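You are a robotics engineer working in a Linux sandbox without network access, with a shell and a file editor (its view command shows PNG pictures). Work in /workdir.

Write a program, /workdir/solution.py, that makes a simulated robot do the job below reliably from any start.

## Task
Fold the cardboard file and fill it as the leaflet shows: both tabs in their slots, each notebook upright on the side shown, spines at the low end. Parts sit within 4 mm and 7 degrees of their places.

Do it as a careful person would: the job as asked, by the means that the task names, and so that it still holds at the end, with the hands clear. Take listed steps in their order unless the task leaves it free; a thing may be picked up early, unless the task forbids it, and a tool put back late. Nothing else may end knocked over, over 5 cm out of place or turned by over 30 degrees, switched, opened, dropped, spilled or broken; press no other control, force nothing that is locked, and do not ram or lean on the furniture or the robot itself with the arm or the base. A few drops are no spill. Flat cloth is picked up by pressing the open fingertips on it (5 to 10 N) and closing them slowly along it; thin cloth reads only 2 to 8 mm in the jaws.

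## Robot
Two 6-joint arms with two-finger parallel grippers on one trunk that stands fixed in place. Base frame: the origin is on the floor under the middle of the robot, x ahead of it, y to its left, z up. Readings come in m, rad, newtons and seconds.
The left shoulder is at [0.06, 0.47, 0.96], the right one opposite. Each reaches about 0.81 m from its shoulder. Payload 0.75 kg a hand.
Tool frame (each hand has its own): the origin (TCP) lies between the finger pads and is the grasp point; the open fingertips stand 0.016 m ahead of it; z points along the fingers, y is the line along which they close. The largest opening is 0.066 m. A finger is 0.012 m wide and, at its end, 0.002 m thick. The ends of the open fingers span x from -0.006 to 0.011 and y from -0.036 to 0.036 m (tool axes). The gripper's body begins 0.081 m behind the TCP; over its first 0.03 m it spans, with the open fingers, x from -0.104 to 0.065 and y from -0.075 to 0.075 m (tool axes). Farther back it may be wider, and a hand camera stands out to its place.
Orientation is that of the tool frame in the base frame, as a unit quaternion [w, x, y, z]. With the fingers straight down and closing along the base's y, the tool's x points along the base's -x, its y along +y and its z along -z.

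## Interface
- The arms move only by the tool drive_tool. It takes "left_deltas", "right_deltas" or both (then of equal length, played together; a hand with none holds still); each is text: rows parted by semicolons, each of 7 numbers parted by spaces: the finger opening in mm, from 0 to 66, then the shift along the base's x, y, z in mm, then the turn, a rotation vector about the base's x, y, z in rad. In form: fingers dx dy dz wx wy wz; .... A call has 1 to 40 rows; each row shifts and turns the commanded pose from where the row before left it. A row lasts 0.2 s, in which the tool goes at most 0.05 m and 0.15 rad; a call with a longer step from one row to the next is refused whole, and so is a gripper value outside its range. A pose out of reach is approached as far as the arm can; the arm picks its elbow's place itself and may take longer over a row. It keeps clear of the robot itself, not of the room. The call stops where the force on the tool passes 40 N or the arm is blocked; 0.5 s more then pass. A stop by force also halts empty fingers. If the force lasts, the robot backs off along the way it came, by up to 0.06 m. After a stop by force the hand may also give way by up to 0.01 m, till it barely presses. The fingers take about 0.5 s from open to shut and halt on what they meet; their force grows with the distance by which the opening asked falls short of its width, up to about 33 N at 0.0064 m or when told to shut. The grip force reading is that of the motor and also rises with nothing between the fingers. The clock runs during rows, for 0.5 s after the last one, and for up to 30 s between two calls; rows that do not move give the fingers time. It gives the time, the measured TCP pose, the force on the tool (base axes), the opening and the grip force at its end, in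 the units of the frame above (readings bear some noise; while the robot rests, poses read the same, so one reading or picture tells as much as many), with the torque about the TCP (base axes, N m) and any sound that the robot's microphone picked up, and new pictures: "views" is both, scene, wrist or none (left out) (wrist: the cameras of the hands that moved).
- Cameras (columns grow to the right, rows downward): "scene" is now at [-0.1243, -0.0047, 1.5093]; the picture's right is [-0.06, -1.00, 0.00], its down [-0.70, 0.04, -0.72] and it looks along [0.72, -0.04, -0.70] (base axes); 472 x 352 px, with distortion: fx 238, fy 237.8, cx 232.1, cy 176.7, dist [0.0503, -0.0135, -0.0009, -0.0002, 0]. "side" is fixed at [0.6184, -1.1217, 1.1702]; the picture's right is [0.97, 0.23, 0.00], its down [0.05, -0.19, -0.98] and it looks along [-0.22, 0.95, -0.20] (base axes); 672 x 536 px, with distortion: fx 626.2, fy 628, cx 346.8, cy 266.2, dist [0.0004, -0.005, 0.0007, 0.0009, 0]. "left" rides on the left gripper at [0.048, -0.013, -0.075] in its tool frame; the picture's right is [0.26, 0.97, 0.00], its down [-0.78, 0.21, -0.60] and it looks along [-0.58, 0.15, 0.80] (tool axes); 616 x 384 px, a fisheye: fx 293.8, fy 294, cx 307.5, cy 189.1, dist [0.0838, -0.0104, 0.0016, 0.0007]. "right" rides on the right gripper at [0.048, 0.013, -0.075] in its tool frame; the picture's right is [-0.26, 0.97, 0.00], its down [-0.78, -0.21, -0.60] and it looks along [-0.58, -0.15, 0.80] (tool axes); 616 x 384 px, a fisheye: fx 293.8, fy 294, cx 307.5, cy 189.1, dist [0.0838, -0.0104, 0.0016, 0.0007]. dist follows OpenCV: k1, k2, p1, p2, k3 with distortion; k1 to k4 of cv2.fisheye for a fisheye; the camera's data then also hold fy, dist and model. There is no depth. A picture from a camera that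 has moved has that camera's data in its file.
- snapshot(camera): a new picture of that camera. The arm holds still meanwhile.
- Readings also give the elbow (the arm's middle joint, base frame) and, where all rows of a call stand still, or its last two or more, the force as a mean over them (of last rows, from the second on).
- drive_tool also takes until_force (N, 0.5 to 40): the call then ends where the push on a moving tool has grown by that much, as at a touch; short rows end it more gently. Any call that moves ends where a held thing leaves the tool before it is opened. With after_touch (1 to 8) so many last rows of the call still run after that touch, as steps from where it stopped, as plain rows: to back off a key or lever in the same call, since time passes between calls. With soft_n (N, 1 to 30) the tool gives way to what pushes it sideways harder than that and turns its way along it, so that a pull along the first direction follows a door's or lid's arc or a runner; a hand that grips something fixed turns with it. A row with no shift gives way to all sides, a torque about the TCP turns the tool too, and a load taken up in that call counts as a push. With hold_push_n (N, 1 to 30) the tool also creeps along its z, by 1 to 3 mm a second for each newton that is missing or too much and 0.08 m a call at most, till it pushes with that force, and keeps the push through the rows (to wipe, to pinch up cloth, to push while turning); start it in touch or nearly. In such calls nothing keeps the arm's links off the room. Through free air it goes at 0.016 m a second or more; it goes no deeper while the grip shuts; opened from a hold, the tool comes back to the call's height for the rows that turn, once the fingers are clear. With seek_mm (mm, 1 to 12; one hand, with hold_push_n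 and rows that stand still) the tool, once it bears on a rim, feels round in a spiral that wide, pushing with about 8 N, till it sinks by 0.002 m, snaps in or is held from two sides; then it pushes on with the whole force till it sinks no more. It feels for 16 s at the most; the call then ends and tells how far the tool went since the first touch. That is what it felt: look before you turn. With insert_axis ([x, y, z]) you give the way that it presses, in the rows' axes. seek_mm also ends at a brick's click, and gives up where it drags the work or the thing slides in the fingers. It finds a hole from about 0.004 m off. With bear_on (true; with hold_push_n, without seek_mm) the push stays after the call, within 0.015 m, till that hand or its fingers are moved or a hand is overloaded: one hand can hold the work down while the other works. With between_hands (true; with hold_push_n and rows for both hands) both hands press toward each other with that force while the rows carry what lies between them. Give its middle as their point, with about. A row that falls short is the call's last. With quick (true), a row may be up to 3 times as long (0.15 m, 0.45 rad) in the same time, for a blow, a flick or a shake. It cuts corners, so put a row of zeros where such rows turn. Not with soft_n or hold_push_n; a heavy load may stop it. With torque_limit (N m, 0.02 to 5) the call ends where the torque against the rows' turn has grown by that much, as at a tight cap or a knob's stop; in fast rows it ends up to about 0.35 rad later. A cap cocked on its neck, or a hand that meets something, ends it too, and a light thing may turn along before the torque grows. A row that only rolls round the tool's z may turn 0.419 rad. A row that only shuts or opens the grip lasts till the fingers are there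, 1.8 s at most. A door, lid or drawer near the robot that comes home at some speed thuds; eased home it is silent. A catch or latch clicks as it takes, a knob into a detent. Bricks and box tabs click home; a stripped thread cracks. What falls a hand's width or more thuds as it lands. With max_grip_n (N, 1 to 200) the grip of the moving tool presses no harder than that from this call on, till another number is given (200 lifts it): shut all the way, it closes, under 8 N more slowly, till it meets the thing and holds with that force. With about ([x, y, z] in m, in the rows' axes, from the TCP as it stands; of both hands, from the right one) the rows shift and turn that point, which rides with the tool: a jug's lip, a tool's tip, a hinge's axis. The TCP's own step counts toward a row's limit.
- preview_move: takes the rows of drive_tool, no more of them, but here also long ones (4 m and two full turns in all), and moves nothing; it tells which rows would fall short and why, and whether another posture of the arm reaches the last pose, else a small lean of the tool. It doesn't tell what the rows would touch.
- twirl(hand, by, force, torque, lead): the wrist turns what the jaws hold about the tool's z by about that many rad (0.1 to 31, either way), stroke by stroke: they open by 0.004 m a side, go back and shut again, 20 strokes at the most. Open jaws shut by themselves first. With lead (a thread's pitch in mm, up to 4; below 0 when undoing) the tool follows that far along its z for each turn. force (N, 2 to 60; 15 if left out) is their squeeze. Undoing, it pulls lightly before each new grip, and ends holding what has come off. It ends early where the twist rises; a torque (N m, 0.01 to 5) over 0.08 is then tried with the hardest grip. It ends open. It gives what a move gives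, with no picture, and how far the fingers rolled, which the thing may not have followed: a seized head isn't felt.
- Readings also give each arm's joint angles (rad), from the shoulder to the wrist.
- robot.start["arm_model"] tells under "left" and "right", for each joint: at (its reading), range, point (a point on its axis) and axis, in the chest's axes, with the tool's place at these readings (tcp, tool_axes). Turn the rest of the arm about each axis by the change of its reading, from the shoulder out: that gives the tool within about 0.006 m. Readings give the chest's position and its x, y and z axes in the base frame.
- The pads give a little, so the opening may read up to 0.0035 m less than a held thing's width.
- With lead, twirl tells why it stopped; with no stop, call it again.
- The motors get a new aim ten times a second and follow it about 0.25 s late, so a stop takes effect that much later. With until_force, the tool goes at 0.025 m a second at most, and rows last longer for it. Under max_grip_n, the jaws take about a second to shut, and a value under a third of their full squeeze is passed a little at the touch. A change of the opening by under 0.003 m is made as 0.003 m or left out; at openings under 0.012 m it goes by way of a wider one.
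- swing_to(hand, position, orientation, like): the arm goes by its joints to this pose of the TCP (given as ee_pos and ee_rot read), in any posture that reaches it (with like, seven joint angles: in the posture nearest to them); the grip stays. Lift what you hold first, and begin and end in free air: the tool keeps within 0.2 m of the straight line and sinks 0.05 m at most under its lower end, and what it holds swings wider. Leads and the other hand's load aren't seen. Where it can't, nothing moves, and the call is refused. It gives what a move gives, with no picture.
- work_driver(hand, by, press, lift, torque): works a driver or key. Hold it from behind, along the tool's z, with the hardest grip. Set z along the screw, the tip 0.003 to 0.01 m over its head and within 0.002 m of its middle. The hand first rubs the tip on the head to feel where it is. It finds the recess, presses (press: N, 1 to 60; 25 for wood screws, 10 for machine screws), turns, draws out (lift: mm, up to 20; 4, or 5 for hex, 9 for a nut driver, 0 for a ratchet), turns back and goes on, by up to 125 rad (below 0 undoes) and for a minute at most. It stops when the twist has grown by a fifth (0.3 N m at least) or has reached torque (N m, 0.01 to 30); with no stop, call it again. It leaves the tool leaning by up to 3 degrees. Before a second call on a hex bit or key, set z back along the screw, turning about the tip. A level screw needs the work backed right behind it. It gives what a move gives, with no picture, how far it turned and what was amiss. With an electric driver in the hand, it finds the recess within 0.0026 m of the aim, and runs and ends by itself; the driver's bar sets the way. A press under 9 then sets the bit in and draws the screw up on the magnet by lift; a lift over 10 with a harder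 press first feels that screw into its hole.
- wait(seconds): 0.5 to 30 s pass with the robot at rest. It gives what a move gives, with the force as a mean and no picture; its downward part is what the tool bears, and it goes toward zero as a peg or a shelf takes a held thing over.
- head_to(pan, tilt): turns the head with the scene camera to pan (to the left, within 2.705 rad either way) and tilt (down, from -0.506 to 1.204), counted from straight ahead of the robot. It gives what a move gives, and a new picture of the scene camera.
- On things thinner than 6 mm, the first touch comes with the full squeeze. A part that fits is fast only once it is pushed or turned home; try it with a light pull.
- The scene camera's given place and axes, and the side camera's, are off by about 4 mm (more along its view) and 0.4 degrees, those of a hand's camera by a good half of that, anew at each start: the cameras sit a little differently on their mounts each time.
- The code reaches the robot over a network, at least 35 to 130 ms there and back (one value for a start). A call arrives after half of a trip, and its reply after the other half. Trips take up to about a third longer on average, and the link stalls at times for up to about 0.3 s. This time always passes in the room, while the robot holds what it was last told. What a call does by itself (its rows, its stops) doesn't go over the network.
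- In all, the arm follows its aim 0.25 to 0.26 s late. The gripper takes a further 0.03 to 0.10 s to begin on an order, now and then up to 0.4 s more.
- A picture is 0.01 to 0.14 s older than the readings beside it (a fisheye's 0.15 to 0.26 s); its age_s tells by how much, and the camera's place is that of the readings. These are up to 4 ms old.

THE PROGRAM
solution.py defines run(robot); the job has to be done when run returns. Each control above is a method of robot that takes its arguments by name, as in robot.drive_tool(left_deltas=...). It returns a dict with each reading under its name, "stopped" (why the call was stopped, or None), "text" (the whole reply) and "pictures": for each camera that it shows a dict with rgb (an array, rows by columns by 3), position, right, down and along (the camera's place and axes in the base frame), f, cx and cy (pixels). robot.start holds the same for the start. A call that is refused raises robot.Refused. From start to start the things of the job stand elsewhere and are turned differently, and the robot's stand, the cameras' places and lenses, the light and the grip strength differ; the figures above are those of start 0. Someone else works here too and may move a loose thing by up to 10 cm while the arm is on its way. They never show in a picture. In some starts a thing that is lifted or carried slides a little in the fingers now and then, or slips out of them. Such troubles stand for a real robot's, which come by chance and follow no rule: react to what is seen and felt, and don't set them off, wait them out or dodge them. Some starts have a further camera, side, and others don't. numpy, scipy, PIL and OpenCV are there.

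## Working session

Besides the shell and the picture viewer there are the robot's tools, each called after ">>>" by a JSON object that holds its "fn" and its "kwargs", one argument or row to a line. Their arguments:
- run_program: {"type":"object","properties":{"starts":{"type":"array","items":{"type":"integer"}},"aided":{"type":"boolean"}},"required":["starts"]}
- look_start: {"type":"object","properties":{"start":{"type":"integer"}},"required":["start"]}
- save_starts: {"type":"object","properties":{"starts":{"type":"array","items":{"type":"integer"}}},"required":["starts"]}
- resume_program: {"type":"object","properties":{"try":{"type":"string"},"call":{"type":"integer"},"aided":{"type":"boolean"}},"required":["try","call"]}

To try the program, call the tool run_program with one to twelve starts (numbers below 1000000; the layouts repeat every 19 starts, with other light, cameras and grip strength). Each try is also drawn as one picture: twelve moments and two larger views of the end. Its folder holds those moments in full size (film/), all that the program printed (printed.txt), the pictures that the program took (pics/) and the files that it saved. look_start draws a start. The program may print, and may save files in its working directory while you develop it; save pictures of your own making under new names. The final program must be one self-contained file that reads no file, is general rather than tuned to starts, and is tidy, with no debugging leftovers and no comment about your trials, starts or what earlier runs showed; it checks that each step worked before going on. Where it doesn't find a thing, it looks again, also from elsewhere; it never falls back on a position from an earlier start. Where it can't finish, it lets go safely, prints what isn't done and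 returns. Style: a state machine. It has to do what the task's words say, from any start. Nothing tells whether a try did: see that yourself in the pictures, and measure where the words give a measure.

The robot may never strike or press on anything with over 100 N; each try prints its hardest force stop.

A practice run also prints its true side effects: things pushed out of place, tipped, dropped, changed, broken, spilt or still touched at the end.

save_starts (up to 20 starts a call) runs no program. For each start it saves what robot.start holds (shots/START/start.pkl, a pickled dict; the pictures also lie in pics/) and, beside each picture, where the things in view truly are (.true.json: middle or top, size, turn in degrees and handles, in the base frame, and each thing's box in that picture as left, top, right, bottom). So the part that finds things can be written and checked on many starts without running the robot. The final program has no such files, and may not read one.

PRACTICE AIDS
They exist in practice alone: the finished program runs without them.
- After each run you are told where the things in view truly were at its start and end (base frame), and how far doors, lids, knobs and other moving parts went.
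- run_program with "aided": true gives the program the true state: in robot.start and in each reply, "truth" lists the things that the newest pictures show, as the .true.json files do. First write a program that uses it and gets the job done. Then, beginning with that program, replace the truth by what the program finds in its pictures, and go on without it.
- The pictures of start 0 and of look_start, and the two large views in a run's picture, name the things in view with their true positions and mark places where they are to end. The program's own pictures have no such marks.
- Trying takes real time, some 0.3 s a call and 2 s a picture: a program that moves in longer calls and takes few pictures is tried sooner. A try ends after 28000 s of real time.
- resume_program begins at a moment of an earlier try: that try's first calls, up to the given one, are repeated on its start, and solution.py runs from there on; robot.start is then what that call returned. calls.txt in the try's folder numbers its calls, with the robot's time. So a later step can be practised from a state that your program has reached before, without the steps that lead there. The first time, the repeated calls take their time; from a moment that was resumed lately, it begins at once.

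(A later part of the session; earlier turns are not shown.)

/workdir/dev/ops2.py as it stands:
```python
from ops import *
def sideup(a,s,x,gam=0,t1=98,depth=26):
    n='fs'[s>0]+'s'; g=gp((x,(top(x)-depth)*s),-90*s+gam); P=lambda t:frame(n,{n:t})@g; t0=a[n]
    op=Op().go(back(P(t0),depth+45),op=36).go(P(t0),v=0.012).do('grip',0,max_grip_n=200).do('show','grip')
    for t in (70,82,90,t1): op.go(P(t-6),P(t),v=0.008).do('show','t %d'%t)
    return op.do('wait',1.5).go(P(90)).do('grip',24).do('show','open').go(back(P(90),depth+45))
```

```bash
cd /workdir; cat dev/bot.py dev/blank.py dev/views.py
```

```text
import sys; sys.path.insert(0,'/workdir/dev')
from lib import *
def interp(A,B,t):
    return T(rv(logR(B[:3,:3]@A[:3,:3].T)*t)@A[:3,:3],A[:3,3]+t*(B[:3,3]-A[:3,3]))
def camT(p): return T(np.array([p['right'],p['down'],p['along']]).T,p['position'])
SAG=np.array([0,2.9,2.0,10,8,0])*1e-3
COMP=np.array([2.3,2.9,2.0,10,8,0])*1e-3
F0=np.array([3,8,9.5,5,6.5,4.5])*1e-3; F1=np.array([0,1.2,0,0,0,0])*1e-3
OFF5={'left':np.radians([-1.35,0.2,-0.95,3.3,1.65,-0.25]),'right':np.radians([0.2,0.3,0,-1.2,0.1,-0.5])}
class Arm:
    def __init__(s,b,h):
        s.b=b; s.h=h; s.off=np.zeros(6); s.dir=np.zeros(6); s.bias=np.zeros(6); s.load=np.zeros(3); s.cmd=pose(b.last,h); s.goal=s.q(); s.open=min(66,b.last[h+"_opening"]*1000)
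    def q(s):
        q=q6(s.b.last[s.h+'_joint angles']); J=jac(s.h,q)[:3]; e=np.array(s.b.last[s.h+'_ee_pos'])-fk(s.h,q)[:3,3]
        return q+np.linalg.solve(J.T@J+np.eye(6)*0.02,J.T@e)
    def pose(s): return fk(s.h,s.q()+s.off)
    def aim(s): return fk(s.h,s.goal+s.off)
    def force(s): return np.array(s.b.last[s.h+'_ft_force'])
    def ff(s,q,d):
        t=torque(s.h,q); tl=jac(s.h,q)[:3].T@s.load; k=0.6*np.clip(tl/3,-1,1); d=k+(1-abs(k))*d; return q-SAG*t+COMP*tl+d*(F0+F1*abs(t+tl))+s.bias
    def path(s,goals,v=0.02,w=0.1):
        A=s.aim(); out=[]
        for B in goals:
            n=max(1,int(np.ceil(max(np.linalg.norm(B[:3,3]-A[:3,3])/v,np.linalg.norm(logR(B[:3,:3]@A[:3,:3].T))/w))))
            out+=[interp(A,B,(i+1)/n) for i in range(n)]; A=B
        return out
    def rows(s,path,op):
        rows=[]; op=np.broadcast_to(s.open if op is None else op,len(path))
        for M,o in zip(path,op):
            q=near(s.h,M,s.goal+s.off)
            if q is None: raise RuntimeError('no ik %s %s'%(s.h,M[:3,3]))
            q=q-s.off; s.dir=np.clip(s.dir+(q-s.goal)/0.0015,-1,1); s.goal=q
            C=fk(s.h,s.ff(q,s.dir)); d=C[:3,3]-s.cmd[:3,3]; a=logR(C[:3,:3]@s.cmd[:3,:3].T)
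            k=min(1,0.049/max(np.linalg.norm(d),1e-9),0.148/max(np.linalg.norm(a),1e-9)); d*=k; a*=k
            s.cmd=T(rv(a)@s.cmd[:3,:3],s.cmd[:3,3]+d); rows.append([o,*d*1000,*a]); s.open=o
        return rows
    def swing(s,M,q=None):
        if q is None:
            qs=sorted(ik(s.h,M),key=lambda q:abs(q[3])+0.3*abs(q[5])); q=qs[0]
        q=q-s.off; s.dir=np.clip((q-s.q())/0.01,-1,1); s.goal=q; qc=s.ff(q,s.dir); s.cmd=fk(s.h,qc)
        s.b.last=s.b.r.swing_to(hand=s.h,position=s.cmd[:3,3].tolist(),orientation=R2q(s.cmd[:3,:3]),like=q7(qc))
    def move(s,*goals,op=None,v=0.02,w=0.1,**kw):
        import re
        path=s.path(goals,v,w); op=np.broadcast_to(s.open if op is None else op,len(path)); i=0
        while i<len(path):
            r=s.b.play({s.h:s.rows(path[i:i+40],op[i:i+40])},**kw)
            if r['stopped'] and 'left the tool' in r['text']: i+=int(re.search(r'stopped in row (\d+)',r['text'])[1]); i=min(i,len(path)-1) if s.b.n%50 else i
            elif r['stopped']: break
            else: i+=40
        return r
    def fix(s,n=2,tol=0.0012):
        for i in range(n):
            M=s.aim(); 
            if np.linalg.norm(s.pose()[:3,3]-M[:3,3])<tol: break
            q=s.q(); e=s.goal-q; same=e*s.dir>0
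            s.bias+=np.where(same,e,0.5*e*0); s.dir=np.where(same|(abs(e)<0.0015),s.dir,np.sign(e)); s.bias-=np.where(~same&(abs(e)>=0.0015),0,0)
            s.move(M)
    def press(s,f,n=4):
        f=np.array(f,float); rows=[]; M=s.aim(); f0=s.load.copy(); tl=jac(s.h,s.goal)[:3].T@(f-f0); d0=s.dir.copy()
        d1=np.where(abs(COMP*tl)>0.001,np.sign(tl),d0)
        for i in range(n):
            s.load=f0+(f-f0)*(i+1)/n; s.dir=d0+(d1-d0)*(i+1)/n; rows+=s.rows([M],None)
        return s.b.play({s.h:rows})
    def grip(s,op,**kw): s.open=op; return s.b.play({s.h:[[op,0,0,0,0,0,0]]},**kw)
    def err(s): return diff(s.pose(),s.aim())
class Bot:
    def __init__(s,robot,off=None):
        s.r=robot; s.last=robot.start; s.shots=[]; s.arm={h:Arm(s,h) for h in SH}; s.L=s.arm['left']; s.R=s.arm['right']; s.out=open('out.txt','w',buffering=1); s.n=0
        if off:
            for h in SH: s.arm[h].off=off[h]
    def mark(s,name,**extra):
        s.wait(0.5); n=s.r._n
        pickle.dump(({h:{k:v for k,v in vars(a).items() if k!='b'} for h,a in s.arm.items()},extra),open(name+'.mark','wb')); s.pr('MARK',name,n,s.last['time_s'])
    def load(s,run,name):
        import glob
        st,extra=pickle.load(open(glob.glob('/workdir/runs/%s*/%s.mark'%(run,name))[0],'rb'))
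        for h in st: vars(s.arm[h]).update(st[h])
        return extra
    def pr(s,*a): print(*a,file=s.out)
    def play(s,rows,**kw):
        n=max(len(r) for r in rows.values())
        rows={h:r+[[r[-1][0],0,0,0,0,0,0]]*(n-len(r)) for h,r in rows.items()}
        for i in range(0,n,40):
            txt={h+'_deltas':'; '.join('%.1f %.3f %.3f %.3f %.6f %.6f %.6f'%tuple(r) for r in rr[i:i+40]) for h,rr in rows.items()}
            s.last=s.r.drive_tool(**txt,**kw); s.n+=1
            extra=[l for l in s.last['text'].split('\n') if not l.startswith(('time_s','left_','right_','chest','head','stops so')) and 'joints allow' not in l]
            if extra: s.pr('  TEXT',extra)
            if s.last['stopped']:
                for h in rows:
                    a=s.arm[h]; a.goal=a.q(); a.dir*=0; a.cmd=fk(h,a.ff(a.goal,a.dir))
                break
        return s.last
    def wait(s,t=0.5): s.last=s.r.wait(seconds=t)
    def snap(s,cam):
        r=s.r.snapshot(camera=cam); s.shots.append((cam,{**s.last,**r})); s.truth={t['name'].replace('cardboard file','').strip():t for t in r.get('truth',[])}; return r['pictures'][cam]
    def angles(s,tag='',cam='side'):
        s.snap(cam); t=s.truth; ab=lambda n:''.join(w[0] for w in n.split())
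        s.pr(tag,{ab(n):round(x['now']) for n,x in t.items() if 'now' in x and abs(x['now'])>0.6},(t['']['centre'],t['']['yaw'],t['']['tilt']) if '' in t else None)
    def save(s): pickle.dump((None,s.shots,s.r.start),open('log.pkl','wb'))
def tool(F,p,z,y,tip=(0,0,0.016)):
    R=F[:3,:3]@frame_zy(z,y); return T(R,F[:3,:3]@(np.array(p)/1000)+F[:3,3]-R@np.array(tip))
def dirv(az,pitch): az,pitch=np.radians([az,pitch]); return np.array([np.cos(az)*np.cos(pitch),np.sin(az)*np.cos(pitch),-np.sin(pitch)])
def local(F,M,tip=(0,0,0.016)): return (inv(F)@M@np.r_[tip,1])[:3]*1000
def touch(b,A,P,z,F,tip=(0,0,0.016),step=2.5,verbose=False):
    A.move(P(z),v=0.008); z0=local(F,A.pose(),tip)[2]-z; prev=z0
    while z>-15:
        z-=step; A.move(P(z),v=0.005); m=local(F,A.pose(),tip)[2]
        if m-z-z0>2.0: break
    b.pr('touch',A.h,'cmd',z,'meas',local(F,A.pose(),tip),'contact cmd',m-z0,A.force()); return m-z0

def trueF(b):
    from fit0 import file_true
    F=file_true({('cardboard file '+k).strip():v for k,v in b.truth.items()}); F[2,3]=0.74; return F
def hinge(p,axis,a): return T(p=np.array(p)/1000)@T(rv(np.radians(a)*np.array(axis,float)))@T(p=-np.array(p)/1000)
def pt(M,p): return (M@np.r_[np.array(p)/1000,1])[:3]*1000
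def track(h,path,q0):
    qs=[q0]
    for M in path:
        q=near(h,M,qs[-1])
        if q is None or abs(q-qs[-1]).max()>0.6: return None
        qs.append(q)
    return np.array(qs)
def dense(goals,v=0.02,w=0.1):
    out=[goals[0]]; A=goals[0]
    for B in goals[1:]:
        n=max(1,int(np.ceil(max(np.linalg.norm(B[:3,3]-A[:3,3])/v,np.linalg.norm(logR(B[:3,:3]@A[:3,:3].T))/w))))
        out+=[interp(A,B,(i+1)/n) for i in range(n)]; A=B
    return out
FLIP=T(Rz(np.pi))
def options(h,goals,flips=(0,1)):
    out=[]
    for f in flips:
        path=dense([M@FLIP if f else M for M in goals])
        for q0 in ik(h,path[0]):
            qs=track(h,path,q0)
            if qs is not None: out.append((round(float(min((qs-LO).min(),(HI-qs).min(),abs(qs[:,4]).min(),qs[:,2].min()-0.3)),2),f,q0))
    return sorted(out,key=lambda o:-o[0])
from bot import *
# name: parent, hinge point, axis, outline (flat, mm)
def strip(x0,x1,w0,w1): return [(x0,-w0),(x1,-w1),(x1,w1),(x0,w0)]
PAN={'base':(None,None,None,strip(-97.3,97.2,31.5,31.5))}
for n,s in (('f',-1),('s',1)):
    m=lambda o:[(x,s*y) for x,y in o]
    PAN[n+'s']=('base',(0,s*31.5),(s,0,0),m([(-94,31.5),(-94,89.3),(58.5,152.7),(94,152.7),(94,31.5)]))
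    PAN[n+'ste']=(n+'s',(94,0),(0,-1,0),m([(94,35),(94,149.5),(121.5,138.7),(121.5,39),(117.5,35)]))
    PAN[n+'sle']=(n+'s',(-94,0),(0,1,0),m([(-94,35),(-94,87.5),(-121.4,75.5),(-121.4,39),(-117.5,35)]))
for n,s,x in (('t',1,(97.2,218.1,225,343.8)),('l',-1,(-97.3,-155.4,-162.2,-218.3))):
    PAN[n+'ow']=('base',(x[0],0),(0,-s,0),strip(x[0],x[1],33,33))
    PAN[n+'wt']=(n+'ow',(x[1],0),(0,-s,0),strip(x[1],x[2],28.7,28.7))
    PAN[n+'iw']=(n+'wt',(x[2],0),(0,-s,0),strip(x[2],x[3],28.8,25.6))
def frame(name,ang):
    par,p,ax,_=PAN[name]
    if par is None: return np.eye(4)
    return frame(par,ang)@hinge((*p,1.5),ax,ang.get(name,0))
ab=lambda n:''.join(w[0] for w in n.split())
def state(b,cam='side'):
    """true base frame and hinge angles from the aid"""
    b.snap(cam); ang=dict(getattr(b,'ang',{})); t=b.truth
    for c in ('left','scene'):
        if sum('now' in x for x in t.values())<12: b.snap(c); t={**t,**b.truth}
    b.stale=[k for k in PAN if k!='base' and k not in [ab(n) for n in t]]
    ang.update({ab(n):x['now'] for n,x in t.items() if 'now' in x}); b.ang=ang
    A=[];B=[];U=[];V=[]
    for n,x in t.items():
        k=ab(n) or 'base'
        if k not in PAN or 'leaflet' in n: continue
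        if k=='base': A.append([0,0,1.5]); B.append(x['centre'])
        else:
            par,p,ax,o=PAN[k]; M=frame(k,ang); U.append(M[:3,:3]@ax); V.append(x['axis'])
            if k in PIV: A.append(pt(M,PIV[k])); B.append(x['pivot'])
    A=np.array(A)/1000; B=np.array(B); a0,b0=A.mean(0),B.mean(0)
    R=Ro.align_vectors(np.vstack([B-b0,0.1*np.array(V)]),np.vstack([A-a0,0.1*np.array(U)]))[0].as_matrix()
    return T(R,b0-R@a0),ang
PIV={k:(*v[1],1.5) for k,v in PAN.items() if v[0]}
PIV.update(fste=(94,-92.8,1.5),sste=(94,92.8,1.5),fsle=(-94,-61.2,1.5),ssle=(-94,61.2,1.5))
def G(p,z,y=(0,0,1),tip=0.016): return tool(np.eye(4),p,z,y,(0,0,tip))
def show(b,tag):
    F,ang=state(b); b.pr(tag,' '.join('%s%s %.0f'%(k,'?'*(k in b.stale),ang[k]) for k in PAN if abs(ang.get(k,0))>0.7),(F[:3,3]*1000).round(0),Ro.from_matrix(F[:3,:3]).as_euler('ZYX',degrees=True).round(0),'op %.1f'%(b.last['left_opening']*1000),b.L.force()); return F,ang
def start(b,A,goals,flips=(0,1),up=0.0):
    """pick the wrist posture for a path, swing to its first pose; gives the flip"""
    o=options(A.h,goals,flips); b.pr('opts',[(x[0],x[1]) for x in o]); X=FLIP if o[0][1] else np.eye(4)
    A.swing(goals[0]@X,o[0][2]); return X
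def back(M,d): return M@T(p=(0,0,-d/1000))
def up(M,d): return T(p=(0,0,d/1000))@M
def place(x,y,yaw): return T(Rz(np.radians(yaw)),(x,y,0.74))
def under(M,q,op,z=4.0):
    """same orientation, with the lower fingertip at world point q, z mm over the table"""
    n=M[:3,1]*np.sign(M[2,1]); tip=np.array([q[0],q[1],0.74+z/1000]); return T(M[:3,:3],tip+n*op/2000-M[:3,2]*0.016)
def ear(b,name,F,a,W,q,gam,t0=40,t1=135,W2=None):
    L=b.L; e=1 if name[2]=='t' else -1; s=1 if name[0]=='s' else -1
    g=G((e*q[0],s*q[1],1.5),(-e*np.cos(np.radians(gam)),-s*np.sin(np.radians(gam)),0))
    P=lambda F,t:F@frame(name,{**a,name:t})@g
    U=under(P(F,t0),pt(F@frame(name,a),(e*(q[0]+4),s*(q[1]+2),0))/1000,26); h=unit(U[:3,2]*[1,1,0])
    U0=T(p=-0.03*h)@U
    X=start(b,L,[up(U0,70),U0,U,P(F,t0),P(W,t0),P(W,90),P(W,t1)]); g=g@X; U=U@X; U0=U0@X
    L.move(U0,op=26); L.move(U,v=0.008); show(b,'under')
    L.move(*[interp(U,P(F,t0),k) for k in (.25,.5,.75,1,1,1)],op=[20,14,8,0,0,0],v=1); show(b,'grip')
    L.move(P(W,t0))
    for t in (70,100,120,t1):
        L.move(P(W,t-10),P(W,t)); show(b,'fold %d'%t)
    b.wait(2); L.move(P(W,110),P(W,85),*([P(W2,85)] if W2 is not None else [])); L.grip(24); L.move(back(L.aim(),70)); return show(b,'free')
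from ops2 import *
from geo import project
import cv2
from fit0 import file_true, samples, HALF
MASK=np.ones((384,616),np.uint8)
cv2.fillPoly(MASK,[np.array([(0,112),(222,90),(226,130),(125,384),(0,384)]),np.array([(380,165),(398,138),(505,212),(616,245),(616,384),(410,384)])],0)
MASKS={'left':MASK,'right':MASK[:,::-1]}
def obstacles(th):
    t=th.get('file leaflet',dict(centre=(.68,.25,.873),yaw=-85))
    obs=[(T(Rz(np.radians(t['yaw']))@Rx(np.radians(-28)),t['centre']),np.array([.21,.015,.15]))]
    for n in ('orange notebook','green notebook'):
        t=th[n]; obs.append((T(Rz(np.radians(t['yaw'])),t['centre']),np.array(t['size'])/2+[.005,.015,0]))
    return obs
def candidates(h,pic,mount,target,obs,rng,n=4000,dist=(.28,.38),zmin=0.86):
    R=Ro.from_rotvec(np.c_[rng.uniform(-.9,.9,(n,2)),np.zeros(n)])*Ro.from_matrix(DOWN)*Ro.from_rotvec(np.c_[np.zeros((n,2)),rng.uniform(-np.pi,np.pi,n)])
    M=np.tile(np.eye(4),(n,1,1)); M[:,:3,:3]=R.as_matrix(); ray=M[:,:3,:3]@(mount[:3,:3]@unit([0,-.2,1]))
    M[:,:3,3]=target-ray*rng.uniform(*dist,(n,1))-M[:,:3,:3]@mount[:3,3]
    m,t,q=score(h,M[:,None],obs); k=m.argmax(0); i=np.arange(n); ok=(m.max(0)>0.3)&(M[:,2,3]>zmin)&(ray[:,2]<-0.72)&(t>0.09)
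    return M[ok],q[k,i,0][ok]
def choose(h,pic,mount,P,Ms,qs,n):
    infos=[]
    for M,q in zip(Ms,qs):
        C=M@mount; p=dict(pic,position=C[:3,3],right=C[:3,0],down=C[:3,1],along=C[:3,2]); uv=project(p,P).round().astype(int)
        ok=(uv>=0).all(1)&(uv<[616,384]).all(1); ok[ok]=MASKS[h][uv[ok,1],uv[ok,0]]>0
        _,ax,pts=chain(h,q); c=P.mean(0)
        J=np.hstack([np.vstack([np.cross(ax,c-pts).T,ax.T]),np.vstack([C[:3,:3],np.zeros((3,3))]),np.vstack([np.cross(C[:3,:3].T,c-C[:3,3]).T,C[:3,:3]]),np.eye(6)[:,[0,1,5]]])
        W=np.diag([1e3]*3+[300]*3)@J*max(ok.mean()-0.35,0); infos.append(W.T@W)
    H=np.diag(1/np.array([.04]*6+[.002]*3+[.004]*3+[.02]*3)**2); out=[]
    for i in range(n):
        k=int(np.argmax([np.linalg.slogdet(H+I)[1] if j not in out else -1e9 for j,I in enumerate(infos)])); out.append(k); H=H+infos[k]
    return sorted(out,key=lambda k:qs[k][5]+qs[k][3])
def park(A):
    q=raised(A.h,A.goal+A.off,1.3); A.swing(fk(A.h,q),q); q=raised(A.h,np.array([0,-.3,1.5,0,1.3,0]),1.3); q[4]=np.pi-q[1]-q[2]-.4; A.swing(fk(A.h,q),q)
```

```bash
cd /workdir; cat dev/ops.py dev/ops2.py; cat dev/o dev/show.py dev/build.py
```

```text
from plan import *
Z=np.array([0,0,1.]); I4=np.eye(4)
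def cs(e): return np.array([np.cos(np.radians(e)),np.sin(np.radians(e))])
def gp(q,gam): return G((*q,1.5),(*cs(gam),0))
class Op(list):
    """steps in the blank's frame"""
    def go(s,*poses,**kw): s.append(('go',poses,kw)); return s
    def do(s,what,*a,**kw): s.append((what,a,kw)); return s
    def poses(s): return [M for k,p,_ in s if k=='go' for M in p]
def fit(h,Ws,op,obs):
    path=np.array(dense(op.poses(),0.04,0.2)); out=[]
    for X in (I4,FLIP):
        m,t,q=score(h,Ws[:,None]@(path@X),obs); out.append(np.minimum(m,0.1+30*t))
    return np.array(out)
def raised(h,q,z=1.2):
    w=chain(h,q)[2][3]-SH[h]; r=np.clip(np.hypot(*w[:2]),0.25,0.45); dz=max(z-0.96,w[2]); b=np.arccos((r*r+dz*dz-L2*L2-L3*L3)/(2*L2*L3))
    a2=np.arctan2(r,dz)-np.arctan2(L3*np.sin(b),L2+L3*np.cos(b))-A2; p=q.copy(); p[1:3]=a2,b+A2
    p[4]=np.clip(q[4]+np.cos(q[3])*(q[1]+q[2]-p[1]-p[2]),LO[4]+.15,HI[4]-.15); return p
def transit(A,q):
    for p in (raised(A.h,A.goal+A.off),raised(A.h,q),q): A.swing(fk(A.h,p),p)
def play(b,F,op,obs=OBS5,verbose=True):
    L=b.L; s=fit('left',F[None],op,obs)[...,0]; f,k=np.unravel_index(s.argmax(),s.shape); X=FLIP if f else I4
    b.pr('margin %.2f'%s.max(),f,k); M=F@op.poses()[0]@X; transit(L,vik('left',M)[0][k])
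    for what,a,kw in op:
        if what=='go': L.move(*[F@M@X for M in a],**kw)
        elif what=='press': L.press(F[:3,:3]@np.array(a[0],float))
        elif what=='ease': L.load[:]=0
        elif what=='grip': L.grip(*a,**kw)
        elif what=='wait': b.wait(*a)
        elif what=='show' and verbose: F2,_=show(b,'  '+a[0]); b.pr('      tip',local(F2,L.pose()).round(1),'err',L.err().round(1))
        elif what=='loosen': L.move(up(L.aim(),5),op=min(66,b.last['left_opening']*1000+8))
    return show(b,'done')
def bring(b,F,a,W,obs=OBS5):
    D=inv(F)@W; ops=[]
    for x in [x for x,n in ((-185,'l'),(260,'t')) if abs(a.get(n+'ow',0))+abs(a.get(n+'wt',0))<12]:
        P=lambda z:tool(I4,(x,0,z),(0,0,-1),(0,1,0))
        ops.append(Op().go(P(70),op=66).go(P(12)).go(P(1),v=0.004).do('grip',0,max_grip_n=22).go(P(5),*[up(interp(I4,D,t)@P(5),0) for t in (.25,.5,.75,1)],D@P(2),v=0.015,w=0.08).do('grip',66).go(D@P(70)))
    if a.get('low',0)>75 and a.get('liw',0)>80:
        x=-97.2-40*cs(a['low'])[0]+3.4; P=lambda z:tool(I4,(x,0,z),(0,0,-1),(1,0,0))
        ops.append(Op().go(P(110),op=40).go(P(30),v=0.012).do('grip',0,max_grip_n=200).go(*[interp(I4,D,t)@P(30) for t in (.25,.5,.75,1)],v=0.015,w=0.08).do('grip',40).go(D@P(110)))
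    return play(b,F,max(ops,key=lambda op:min(fit('left',F[None],op,obs).max(),0.3)),obs)
def perform(b,F,a,make,obs=OBS5,need=0.2,verbose=True):
    """make(a) gives the variants of a step, the preferred first"""
    def best(F,a):
        ops=make(a); m=[min(fit('left',F[None],op,obs).max(),0.3)-0.01*i for i,op in enumerate(ops)]; k=int(np.argmax(m)); return ops[k],m[k]+0.01*k,k
    op,m,k=best(F,a)
    if m<need:
        Ws=GRID[room(GRID,a,obs)>0.025]; s=np.max([fit('left',Ws,op,obs).max((0,1)) for op in make(a)],0)
        c=np.minimum(s,0.4)-0.5*np.linalg.norm(Ws[:,:3,3]-F[:3,3],axis=1)-0.1*np.linalg.norm(Ws[:,:3,0]-F[:3,0],axis=1); W=Ws[c.argmax()]
        b.pr('move %.2f ->'%m,xyt(W),'%.2f'%s[c.argmax()],(s>0.25).sum()); F,a=bring(b,F,a,W,obs); op,m,k=best(F,a)
    if m<0.05: raise RuntimeError('no room')
    b.pr('variant',k); return play(b,F,op,obs,verbose)
def hook(s,e1=55,press=20,grip=12,gap=6,dz=1.5):
    u=np.array([-1.,0,0]); H=np.array([-94,58*s,0.]); r=27.4; d=30
    A=H-d*u+3*Z; c=lambda e,g=0:H+(r+g)*(cs(e)[0]*u+cs(e)[1]*Z); P=lambda e,g=0:up(jaw(I4,A,c(e,g)),dz)
    return (Op().go(up(P(0),70),op=d+r+gap).go(up(P(0,gap),12)).go(P(0,gap),v=0.004).do('press',(0,0,-press)).do('grip',0,max_grip_n=grip)
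      .go(*[P(e) for e in np.linspace(0,e1,5)[1:]],w=0.05).do('wait',1.5).do('ease').do('loosen').go(up(P(e1),70)))
def rollside(a,s,r1=58,lean=12,skew=15):
    k='fs'[s>0]; n=k+'s'; a0=a.get(n,0); e=a[n+'le']
    J=frame(n+'le',{n+'le':e})@hinge((-112,0,1.5),(0,1,0),-skew)@G((-94-12,58*s,1.5),(cs(lean)[0],s*cs(lean)[1],0),(0,1,0)); P=lambda r:frame(n,{n:r})@J; r1-=lean
    return (Op().go(back(P(a0),70),op=64).go(back(P(a0),35)).go(P(a0),v=0.006).do('show','down').do('grip',0,max_grip_n=22).do('show','pinched')
      .go(*[P(r) for r in np.linspace(a0,r1,6)],w=0.06).do('show','rolled').do('wait',1.5).go(P(28),P(16),w=0.08).do('grip',64).go(back(P(16),70)))
def take(a,name,edge,gam,t0,w=24,depth=20,zmin=3,nip=12):
    """slide the lower finger under the panel's edge like a ramp, and shut on it while raising it to t0"""
    M=frame(name,{**a,name:t0})@gp(edge,gam); sg=np.sign(M[:3,1]@frame(name,{**a,name:t0})[:3,2]); n=M[:3,1]*sg; z=M[:3,2]; a0=a.get(name,0); h=unit(np.cross(frame(name,a)[:3,:3]@PAN[name][2],Z)); h*=np.sign(h@z)
    c=lambda t:pt(frame(name,{**a,name:t}),(*edge,0))/1000; d=np.clip((c(a0)[2]-zmin/1000-0.002*n[2])/-z[2],0.002,depth/1000)
    w=min(64,max(w,1000*d*np.tan(np.radians(t0-a0))+16))
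    U=lambda t,o:T(M[:3,:3],c(t)+z*(d-0.016)+n*o/2000); U0=T(p=-(0.018+d*(z@h))*h)@U(a0,w)
    ts=np.linspace(a0,t0,5); ws=1000*d*np.tan(np.radians(t0-ts))+3; o=np.linspace(w,ws[0],4)[1:]
    op=(Op().go(up(U0,60),op=w).go(U0).go(U(a0,w),v=0.008).do('show','under').go(*[U(a0,x) for x in o],op=o,v=1).do('grip',0,max_grip_n=nip).do('show','nip')
       .go(*[U(t,x) for t,x in zip(ts[1:],ws[1:])],v=1).do('grip',0,max_grip_n=200).do('show','grip %.0f'%(d*1000)))
    return op,gp(np.array(edge)+1000*d*cs(gam),gam)
def fold(a,name,edge,gam,t0,t1,depth=20,then=None):
    op,g=take(a,name,edge,gam,t0,depth=depth); P=lambda t:frame(name,{**a,name:t})@g; rel=0.58*t1
    op.go(*[P(t) for t in np.linspace(t0,t1,8)]).do('show','fold').do('wait',1.5).go(*[P(t) for t in np.linspace(t1,rel,5)])
    if then: then(op,P(rel))
    return op.do('grip',20).go(back(P(rel),depth+25),up(back(P(rel),depth+25),40))
def ear(a,s,e,t1=100,t0=45,skew=20):
    n='fs'[s>0]+'s'+'lt'[e>0]+'e'; gam=(180+skew*s) if e>0 else -skew*s
    return fold(a,n,(121.4*e,(62 if e<0 else 105)*s),gam,t0,t1)
def side(a,s,x,gam,t1=110,then=None,t0=62):
    y=min(152.7,89.3+(x+94)*63.4/152.5); return fold(a,'fs'[s>0]+'s',(x,y*s),gam,t0,t1,22,then)
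def side(a,s,x,gam,t1=104,t0=58,lead=6):
    n='fs'[s>0]+'s'; op,g=take(a,n,(x,top(x)*s),gam,t0,depth=36,nip=22)
    P=lambda t,l=0:frame(n,{n:t})@hinge(pt(g,(0,0,16)),(s,0,0),l)@g; rel=54
    op.go(*[P(t,lead*k) for t,k in zip(np.linspace(t0,t1,6),np.linspace(0,1,6))]).do('show','fold').do('wait',1.5)
    return op.go(*[P(t) for t in np.linspace(t1,rel,5)]).do('grip',24).go(back(P(rel),60),up(back(P(rel),60),30))
def top(x): return min(152.7,89.3+(x+94)*63.4/152.5)
def pitch(a,s,e,x,gam,p1=100,depth=24,t=None):
    n='fs'[s>0]+'s'; t=a[n] if t is None else t; g=gp((x,(top(x)-depth)*s),-90*s+gam*s*e)
    P=lambda p,t=t:hinge((97.3*e,0,0),(0,e,0),p)@frame(n,{n:t})@g; P0=P(0,a[n])
    return (Op().go(back(P0,depth+50),op=36).go(P0,v=0.012).do('grip',0,max_grip_n=200).do('show','grip').go(*[P(p) for p in np.linspace(0,p1/2,4)]).do('show','half').go(*[P(p) for p in np.linspace(p1/2,p1,4)])
       .do('show','pitched').do('wait',1.5).go(*[P(p) for p in np.linspace(p1,0,7)],P0).do('grip',36).go(back(P0,depth+50)))
def xz(e,x,z,pitch,y=(0,1,0)):
    """tool with its tip at (e*x,0,z); pitch 90 is straight down, less leans out over the end"""
    zz=np.array([-e*cs(pitch)[0],0,-cs(pitch)[1]]); return G((e*x,0,z),zz,y if y is not None else (zz[2],0,-zz[0]))
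def chainxz(e,h1,h2,h3,s):
    L=120.9 if e>0 else 58.1; return np.array([97.2,1.5])+L*cs(h1)+6.9*cs(h1+h2)+s*cs(h1+h2+h3)
def crease(a,e,skew=0,d1=140,depth=28):
    n='lt'[e>0]; a={k:a.get(k,0) for k in (n+'ow',n+'wt',n+'iw')}; x1=343.8 if e>0 else -218.3; gam=(180-skew) if e>0 else skew
    edge=np.array([x1,0.]) if abs(skew)<15 else np.array([x1,-20*np.sign(skew)]) if abs(skew)<45 else np.array([x1-25*e,-27*np.sign(skew)])
    g=gp(edge+depth*cs(gam),gam); P=lambda t:frame(n+'iw',{**a,n+'iw':t})@g; t0=a[n+'iw']; t1=d1-a[n+'ow']-a[n+'wt']; rel=0.55*t1
    op=Op().go(back(P(t0),depth+45),op=40).go(P(t0),v=0.012).do('grip',0,max_grip_n=200).do('show','grip')
    op.go(*[P(t) for t in np.linspace(t0,t1/2,4)]).do('show','half').go(*[P(t) for t in np.linspace(t1/2,t1,4)]).do('show','bent').do('wait',1.5)
    return op.go(*[P(t) for t in np.linspace(t1,rel,4)]).do('grip',30).go(back(P(rel),depth+40))
def curl(a,e,lean=118,grip=12,sink=14,p0=None):
    n='lt'[e>0]; h=np.array([a.get(n+k,0) for k in ('ow','wt','iw')]); s=98 if e>0 else 38; d0=sum(h); p0=np.clip(d0-20,45,90) if p0 is None else p0
    def P(h,pitch,drag=0): x,z=chainxz(e,*h,s); return xz(e,x-drag,z,pitch)
    op=Op().go(back(P(h,p0),70),op=66).go(P(h,p0),v=0.008).do('grip',0,max_grip_n=grip).do('show','pinched')
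    mid=lambda d:(90,8,d-98); d1=max(150,d0+35); H=np.array(mid(d1)); drag=lambda d:15+(d-150)*0.3
    op.go(*[P(h+(H-h)*t,p0+(lean-p0)*t,drag(d1)*t) for t in np.linspace(0,1,6)[1:]]).do('show','bent')
    op.go(*[P(mid(d),lean,drag(d)) for d in np.linspace(d1,225,7)[1:]],v=0.015).do('show','curl').do('grip',0,max_grip_n=28)
    x,z0=chainxz(e,*mid(225),s); x-=drag(225); z1=chainxz(e,92,85,76,s)[1]
    for t in (.5,1): op.go(xz(e,x+(10 if e>0 else 0)*t,z0+(z1-z0)*t,lean),v=0.006).do('show','pull')
    x+=10 if e>0 else 0
    for t in (.5,1): op.go(xz(e,x,z1-sink*t,lean),v=0.003).do('show','sink')
    op.do('wait',1.5).go(xz(e,x,z1,lean)).do('grip',66)
    return op.go(xz(e,x-15,z1+25,lean),xz(e,x-15,z1+s+60,lean))
def tallcurl(a,p0=70,turn=78,lean=118,sink=16):
    e=1; h=np.array([a.get('t'+k,0) for k in ('ow','wt','iw')]); s=98; d0=sum(h); d1=d0+turn
    def P(h,pitch,drag=0): x,z=chainxz(e,*h,s); return xz(e,x-drag,z,pitch)
    op=Op().go(back(P(h,p0),70),op=66).go(P(h,p0),v=0.008).do('grip',0,max_grip_n=28).do('show','pinched')
    H=np.array([h[0]+0.38*turn,10,d1-h[0]-0.38*turn-10])
    for ts in ((.25,.5),(.75,1)): op.go(*[P(h+(H-h)*t,p0+turn*t,8*t) for t in ts]).do('show','bent')
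    op.do('grip',0,max_grip_n=12); mid=lambda d:(94,14,d-108)
    op.go(P(mid(195),p0+turn),v=0.015).go(P(mid(210),(p0+turn+lean)/2),P(mid(225),lean),v=0.015).do('show','curl').go(P(mid(238),lean),P(mid(250),lean),v=0.01).do('show','250').do('grip',0,max_grip_n=28)
    op.go(P((94,18,148),lean),v=0.005).do('show','260'); x2,z1=chainxz(e,94,65,105,s)
    for t in (0,.5,1): op.go(xz(e,x2,z1-sink*t,lean),v=0.003).do('show','sink')
    op.do('wait',1.5).go(xz(e,x2,z1,lean)).do('grip',66)
    return op.go(xz(e,x2-30,z1+15,lean),xz(e,x2-70,z1+80,lean),xz(e,x2-70,z1+170,lean))
def straddle(a,e,w,p0,drag=15):
    n='lt'[e>0]; h=[a.get(n+k,0) for k in ('ow','wt','iw')]; k=(w-6)/37
    def P(h1,p,D,gap=3,drag=0,w=w):
        y=cs(p-90); V=chainxz(e,h1,0,0,-6.9)-(drag,0); x,z=V+(1.5+gap-w/2)*y-D*cs(p); return xz(e,x,z,p,None)
    D0=(w-6)*np.tan(np.radians(sum(h)-90-p0))
    op=Op().go(P(h[0],p0,min(D0,0)-45,7),op=w).do('grip',w,max_grip_n=200).go(P(h[0],p0,D0-8,7),v=0.012).go(P(h[0],p0,max(D0+8,15*k),7),v=0.006).do('show','down')
    op.go(*[P(h[0]+(92-h[0])*t,p0+(90-p0)*t,max(D0+8,15*k)*(1-t)+25*k*t,7-7*min(1,3*t),drag*t) for t in np.linspace(0,1,7)[1:]],v=0.01).do('show','dragged')
    return op,lambda z,o,more=0:xz(e,97.2+1.5-drag-more-o/2,z,90,None)
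def lowpinch(a,p0=55,w=42):
    op,P=straddle(a,-1,w,p0)
    op.go(P(6,w,5),v=0.006).do('show','deep')
    for o in (33,26,22,19,16,13,10): op.go(P(6,o,5),op=o,v=1).do('show','w %d'%o)
    op.do('grip',0).do('show','shut')
    return op.do('grip',40).go(P(8,40,-9),P(90,40,-9))
def tallpinch(a,p0=65,w=62,lean=4):
    op,P=straddle(a,1,w,p0); Q=lambda z:P(z,10,-4)@hinge((0,0,16),(1,0,0),0); Q=lambda z:xz(1,local(I4,P(z,10,-4))[0],z,90+lean,None)
    op.go(P(58,w,5),v=0.008).do('show','deep').go(P(53,35,3),P(53,16,0),op=[35,16],v=1).go(Q(53)).do('grip',0,max_grip_n=8).do('show','closed')
    for z in (42,36,30,26): op.go(Q(z),v=0.003).do('show','z %d'%z)
    return op.go(Q(42)).do('grip',0,max_grip_n=200).do('show','shut').do('grip',40).go(P(45,40,-14),P(150,40,-14))
if __name__=='__main__':
    a=dict(fs=22,ss=22,fsle=28,ssle=28); ops={}
    for s in (1,-1):
        ops['hook%d'%s]=hook(s); ops['roll%d'%s]=rollside(dict(),s)
        for e in (-1,1): ops['ear%d %d'%(s,e)]=ear(a,s,e)
        for x in (-50,70):
            for g in (-20,0,20):
              for t0 in (60,70): ops['side%d %d %d %d'%(s,x,g,t0)]=side(a,s,x,-90*s+g,t0=t0)
    Ws=GRID[room(GRID,a,OBS5)>0.025]; print(len(Ws)); S={}
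    for k,op in ops.items():
        s=fit('left',Ws,op,OBS5).max((0,1)); S[k]=s; print(k,(s>0.22).sum(),round(s.max(),2),xyt(Ws[s.argmax()]),np.round(fit('left',place(.38,.29,-90)[None],op,OBS5).max(),2))
from ops import *
def sideup(a,s,x,gam=0,t1=98,depth=26):
    n='fs'[s>0]+'s'; g=gp((x,(top(x)-depth)*s),-90*s+gam); P=lambda t:frame(n,{n:t})@g; t0=a[n]
    op=Op().go(back(P(t0),depth+45),op=36).go(P(t0),v=0.012).do('grip',0,max_grip_n=200).do('show','grip')
    for t in (70,82,90,t1): op.go(P(t-6),P(t),v=0.008).do('show','t %d'%t)
    return op.do('wait',1.5).go(P(90)).do('grip',24).do('show','open').go(back(P(90),depth+45))
#!/bin/bash
d=$(ls -d /workdir/runs/* | tail -1); echo $d; cat $d/out.txt; tail -5 $d/printed.txt
import sys,glob,cv2,numpy as np,os
# show.py run cam[,cam] cols scale [x0 y0 x1 y1] [sel a:b]
run=sorted(glob.glob('/workdir/runs/*'))[-1] if sys.argv[1]=='.' else sorted(glob.glob('/workdir/runs/'+sys.argv[1]+'*'))[0]
fs=sorted(f for c in sys.argv[2].split(',') for f in glob.glob(run+'/pics/*_'+c+'.png')); cols=int(sys.argv[3]); sc=float(sys.argv[4]); rest=sys.argv[5:]
fs=[f for f in fs if not os.path.basename(f).startswith('000_')]
if rest and (':' in rest[-1] or ',' in rest[-1]):
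    s=rest.pop()
    fs=eval('fs[%s]'%s) if ':' in s else [fs[int(i)] for i in s.split(',') if i]
ims=[]
for f in fs:
    im=cv2.imread(f)
    if 'left' in f or 'right' in f: im=im[::-1,::-1]
    elif rest: x0,y0,x1,y1=map(int,rest); im=im[y0:y1,x0:x1]
    im=cv2.resize(im,None,fx=sc,fy=sc,interpolation=cv2.INTER_CUBIC if sc>1 else cv2.INTER_AREA)
    cv2.putText(im,os.path.basename(f)[:-4],(3,14),0,0.5,(0,255,255),1); ims.append(im)
H=max(i.shape[0] for i in ims); W=max(i.shape[1] for i in ims)
ims=[cv2.copyMakeBorder(i,0,H-i.shape[0],0,W-i.shape[1],0) for i in ims]
while len(ims)%cols: ims.append(ims[0]*0)
cv2.imwrite('/workdir/dev/a.png',np.vstack([np.hstack(ims[i:i+cols]) for i in range(0,len(ims),cols)]))
import glob
open('/workdir/dev/sol.py','w').write(''.join(open(f).read() for f in sorted(glob.glob('/workdir/src/*.py'))).rstrip()+'\n')
```

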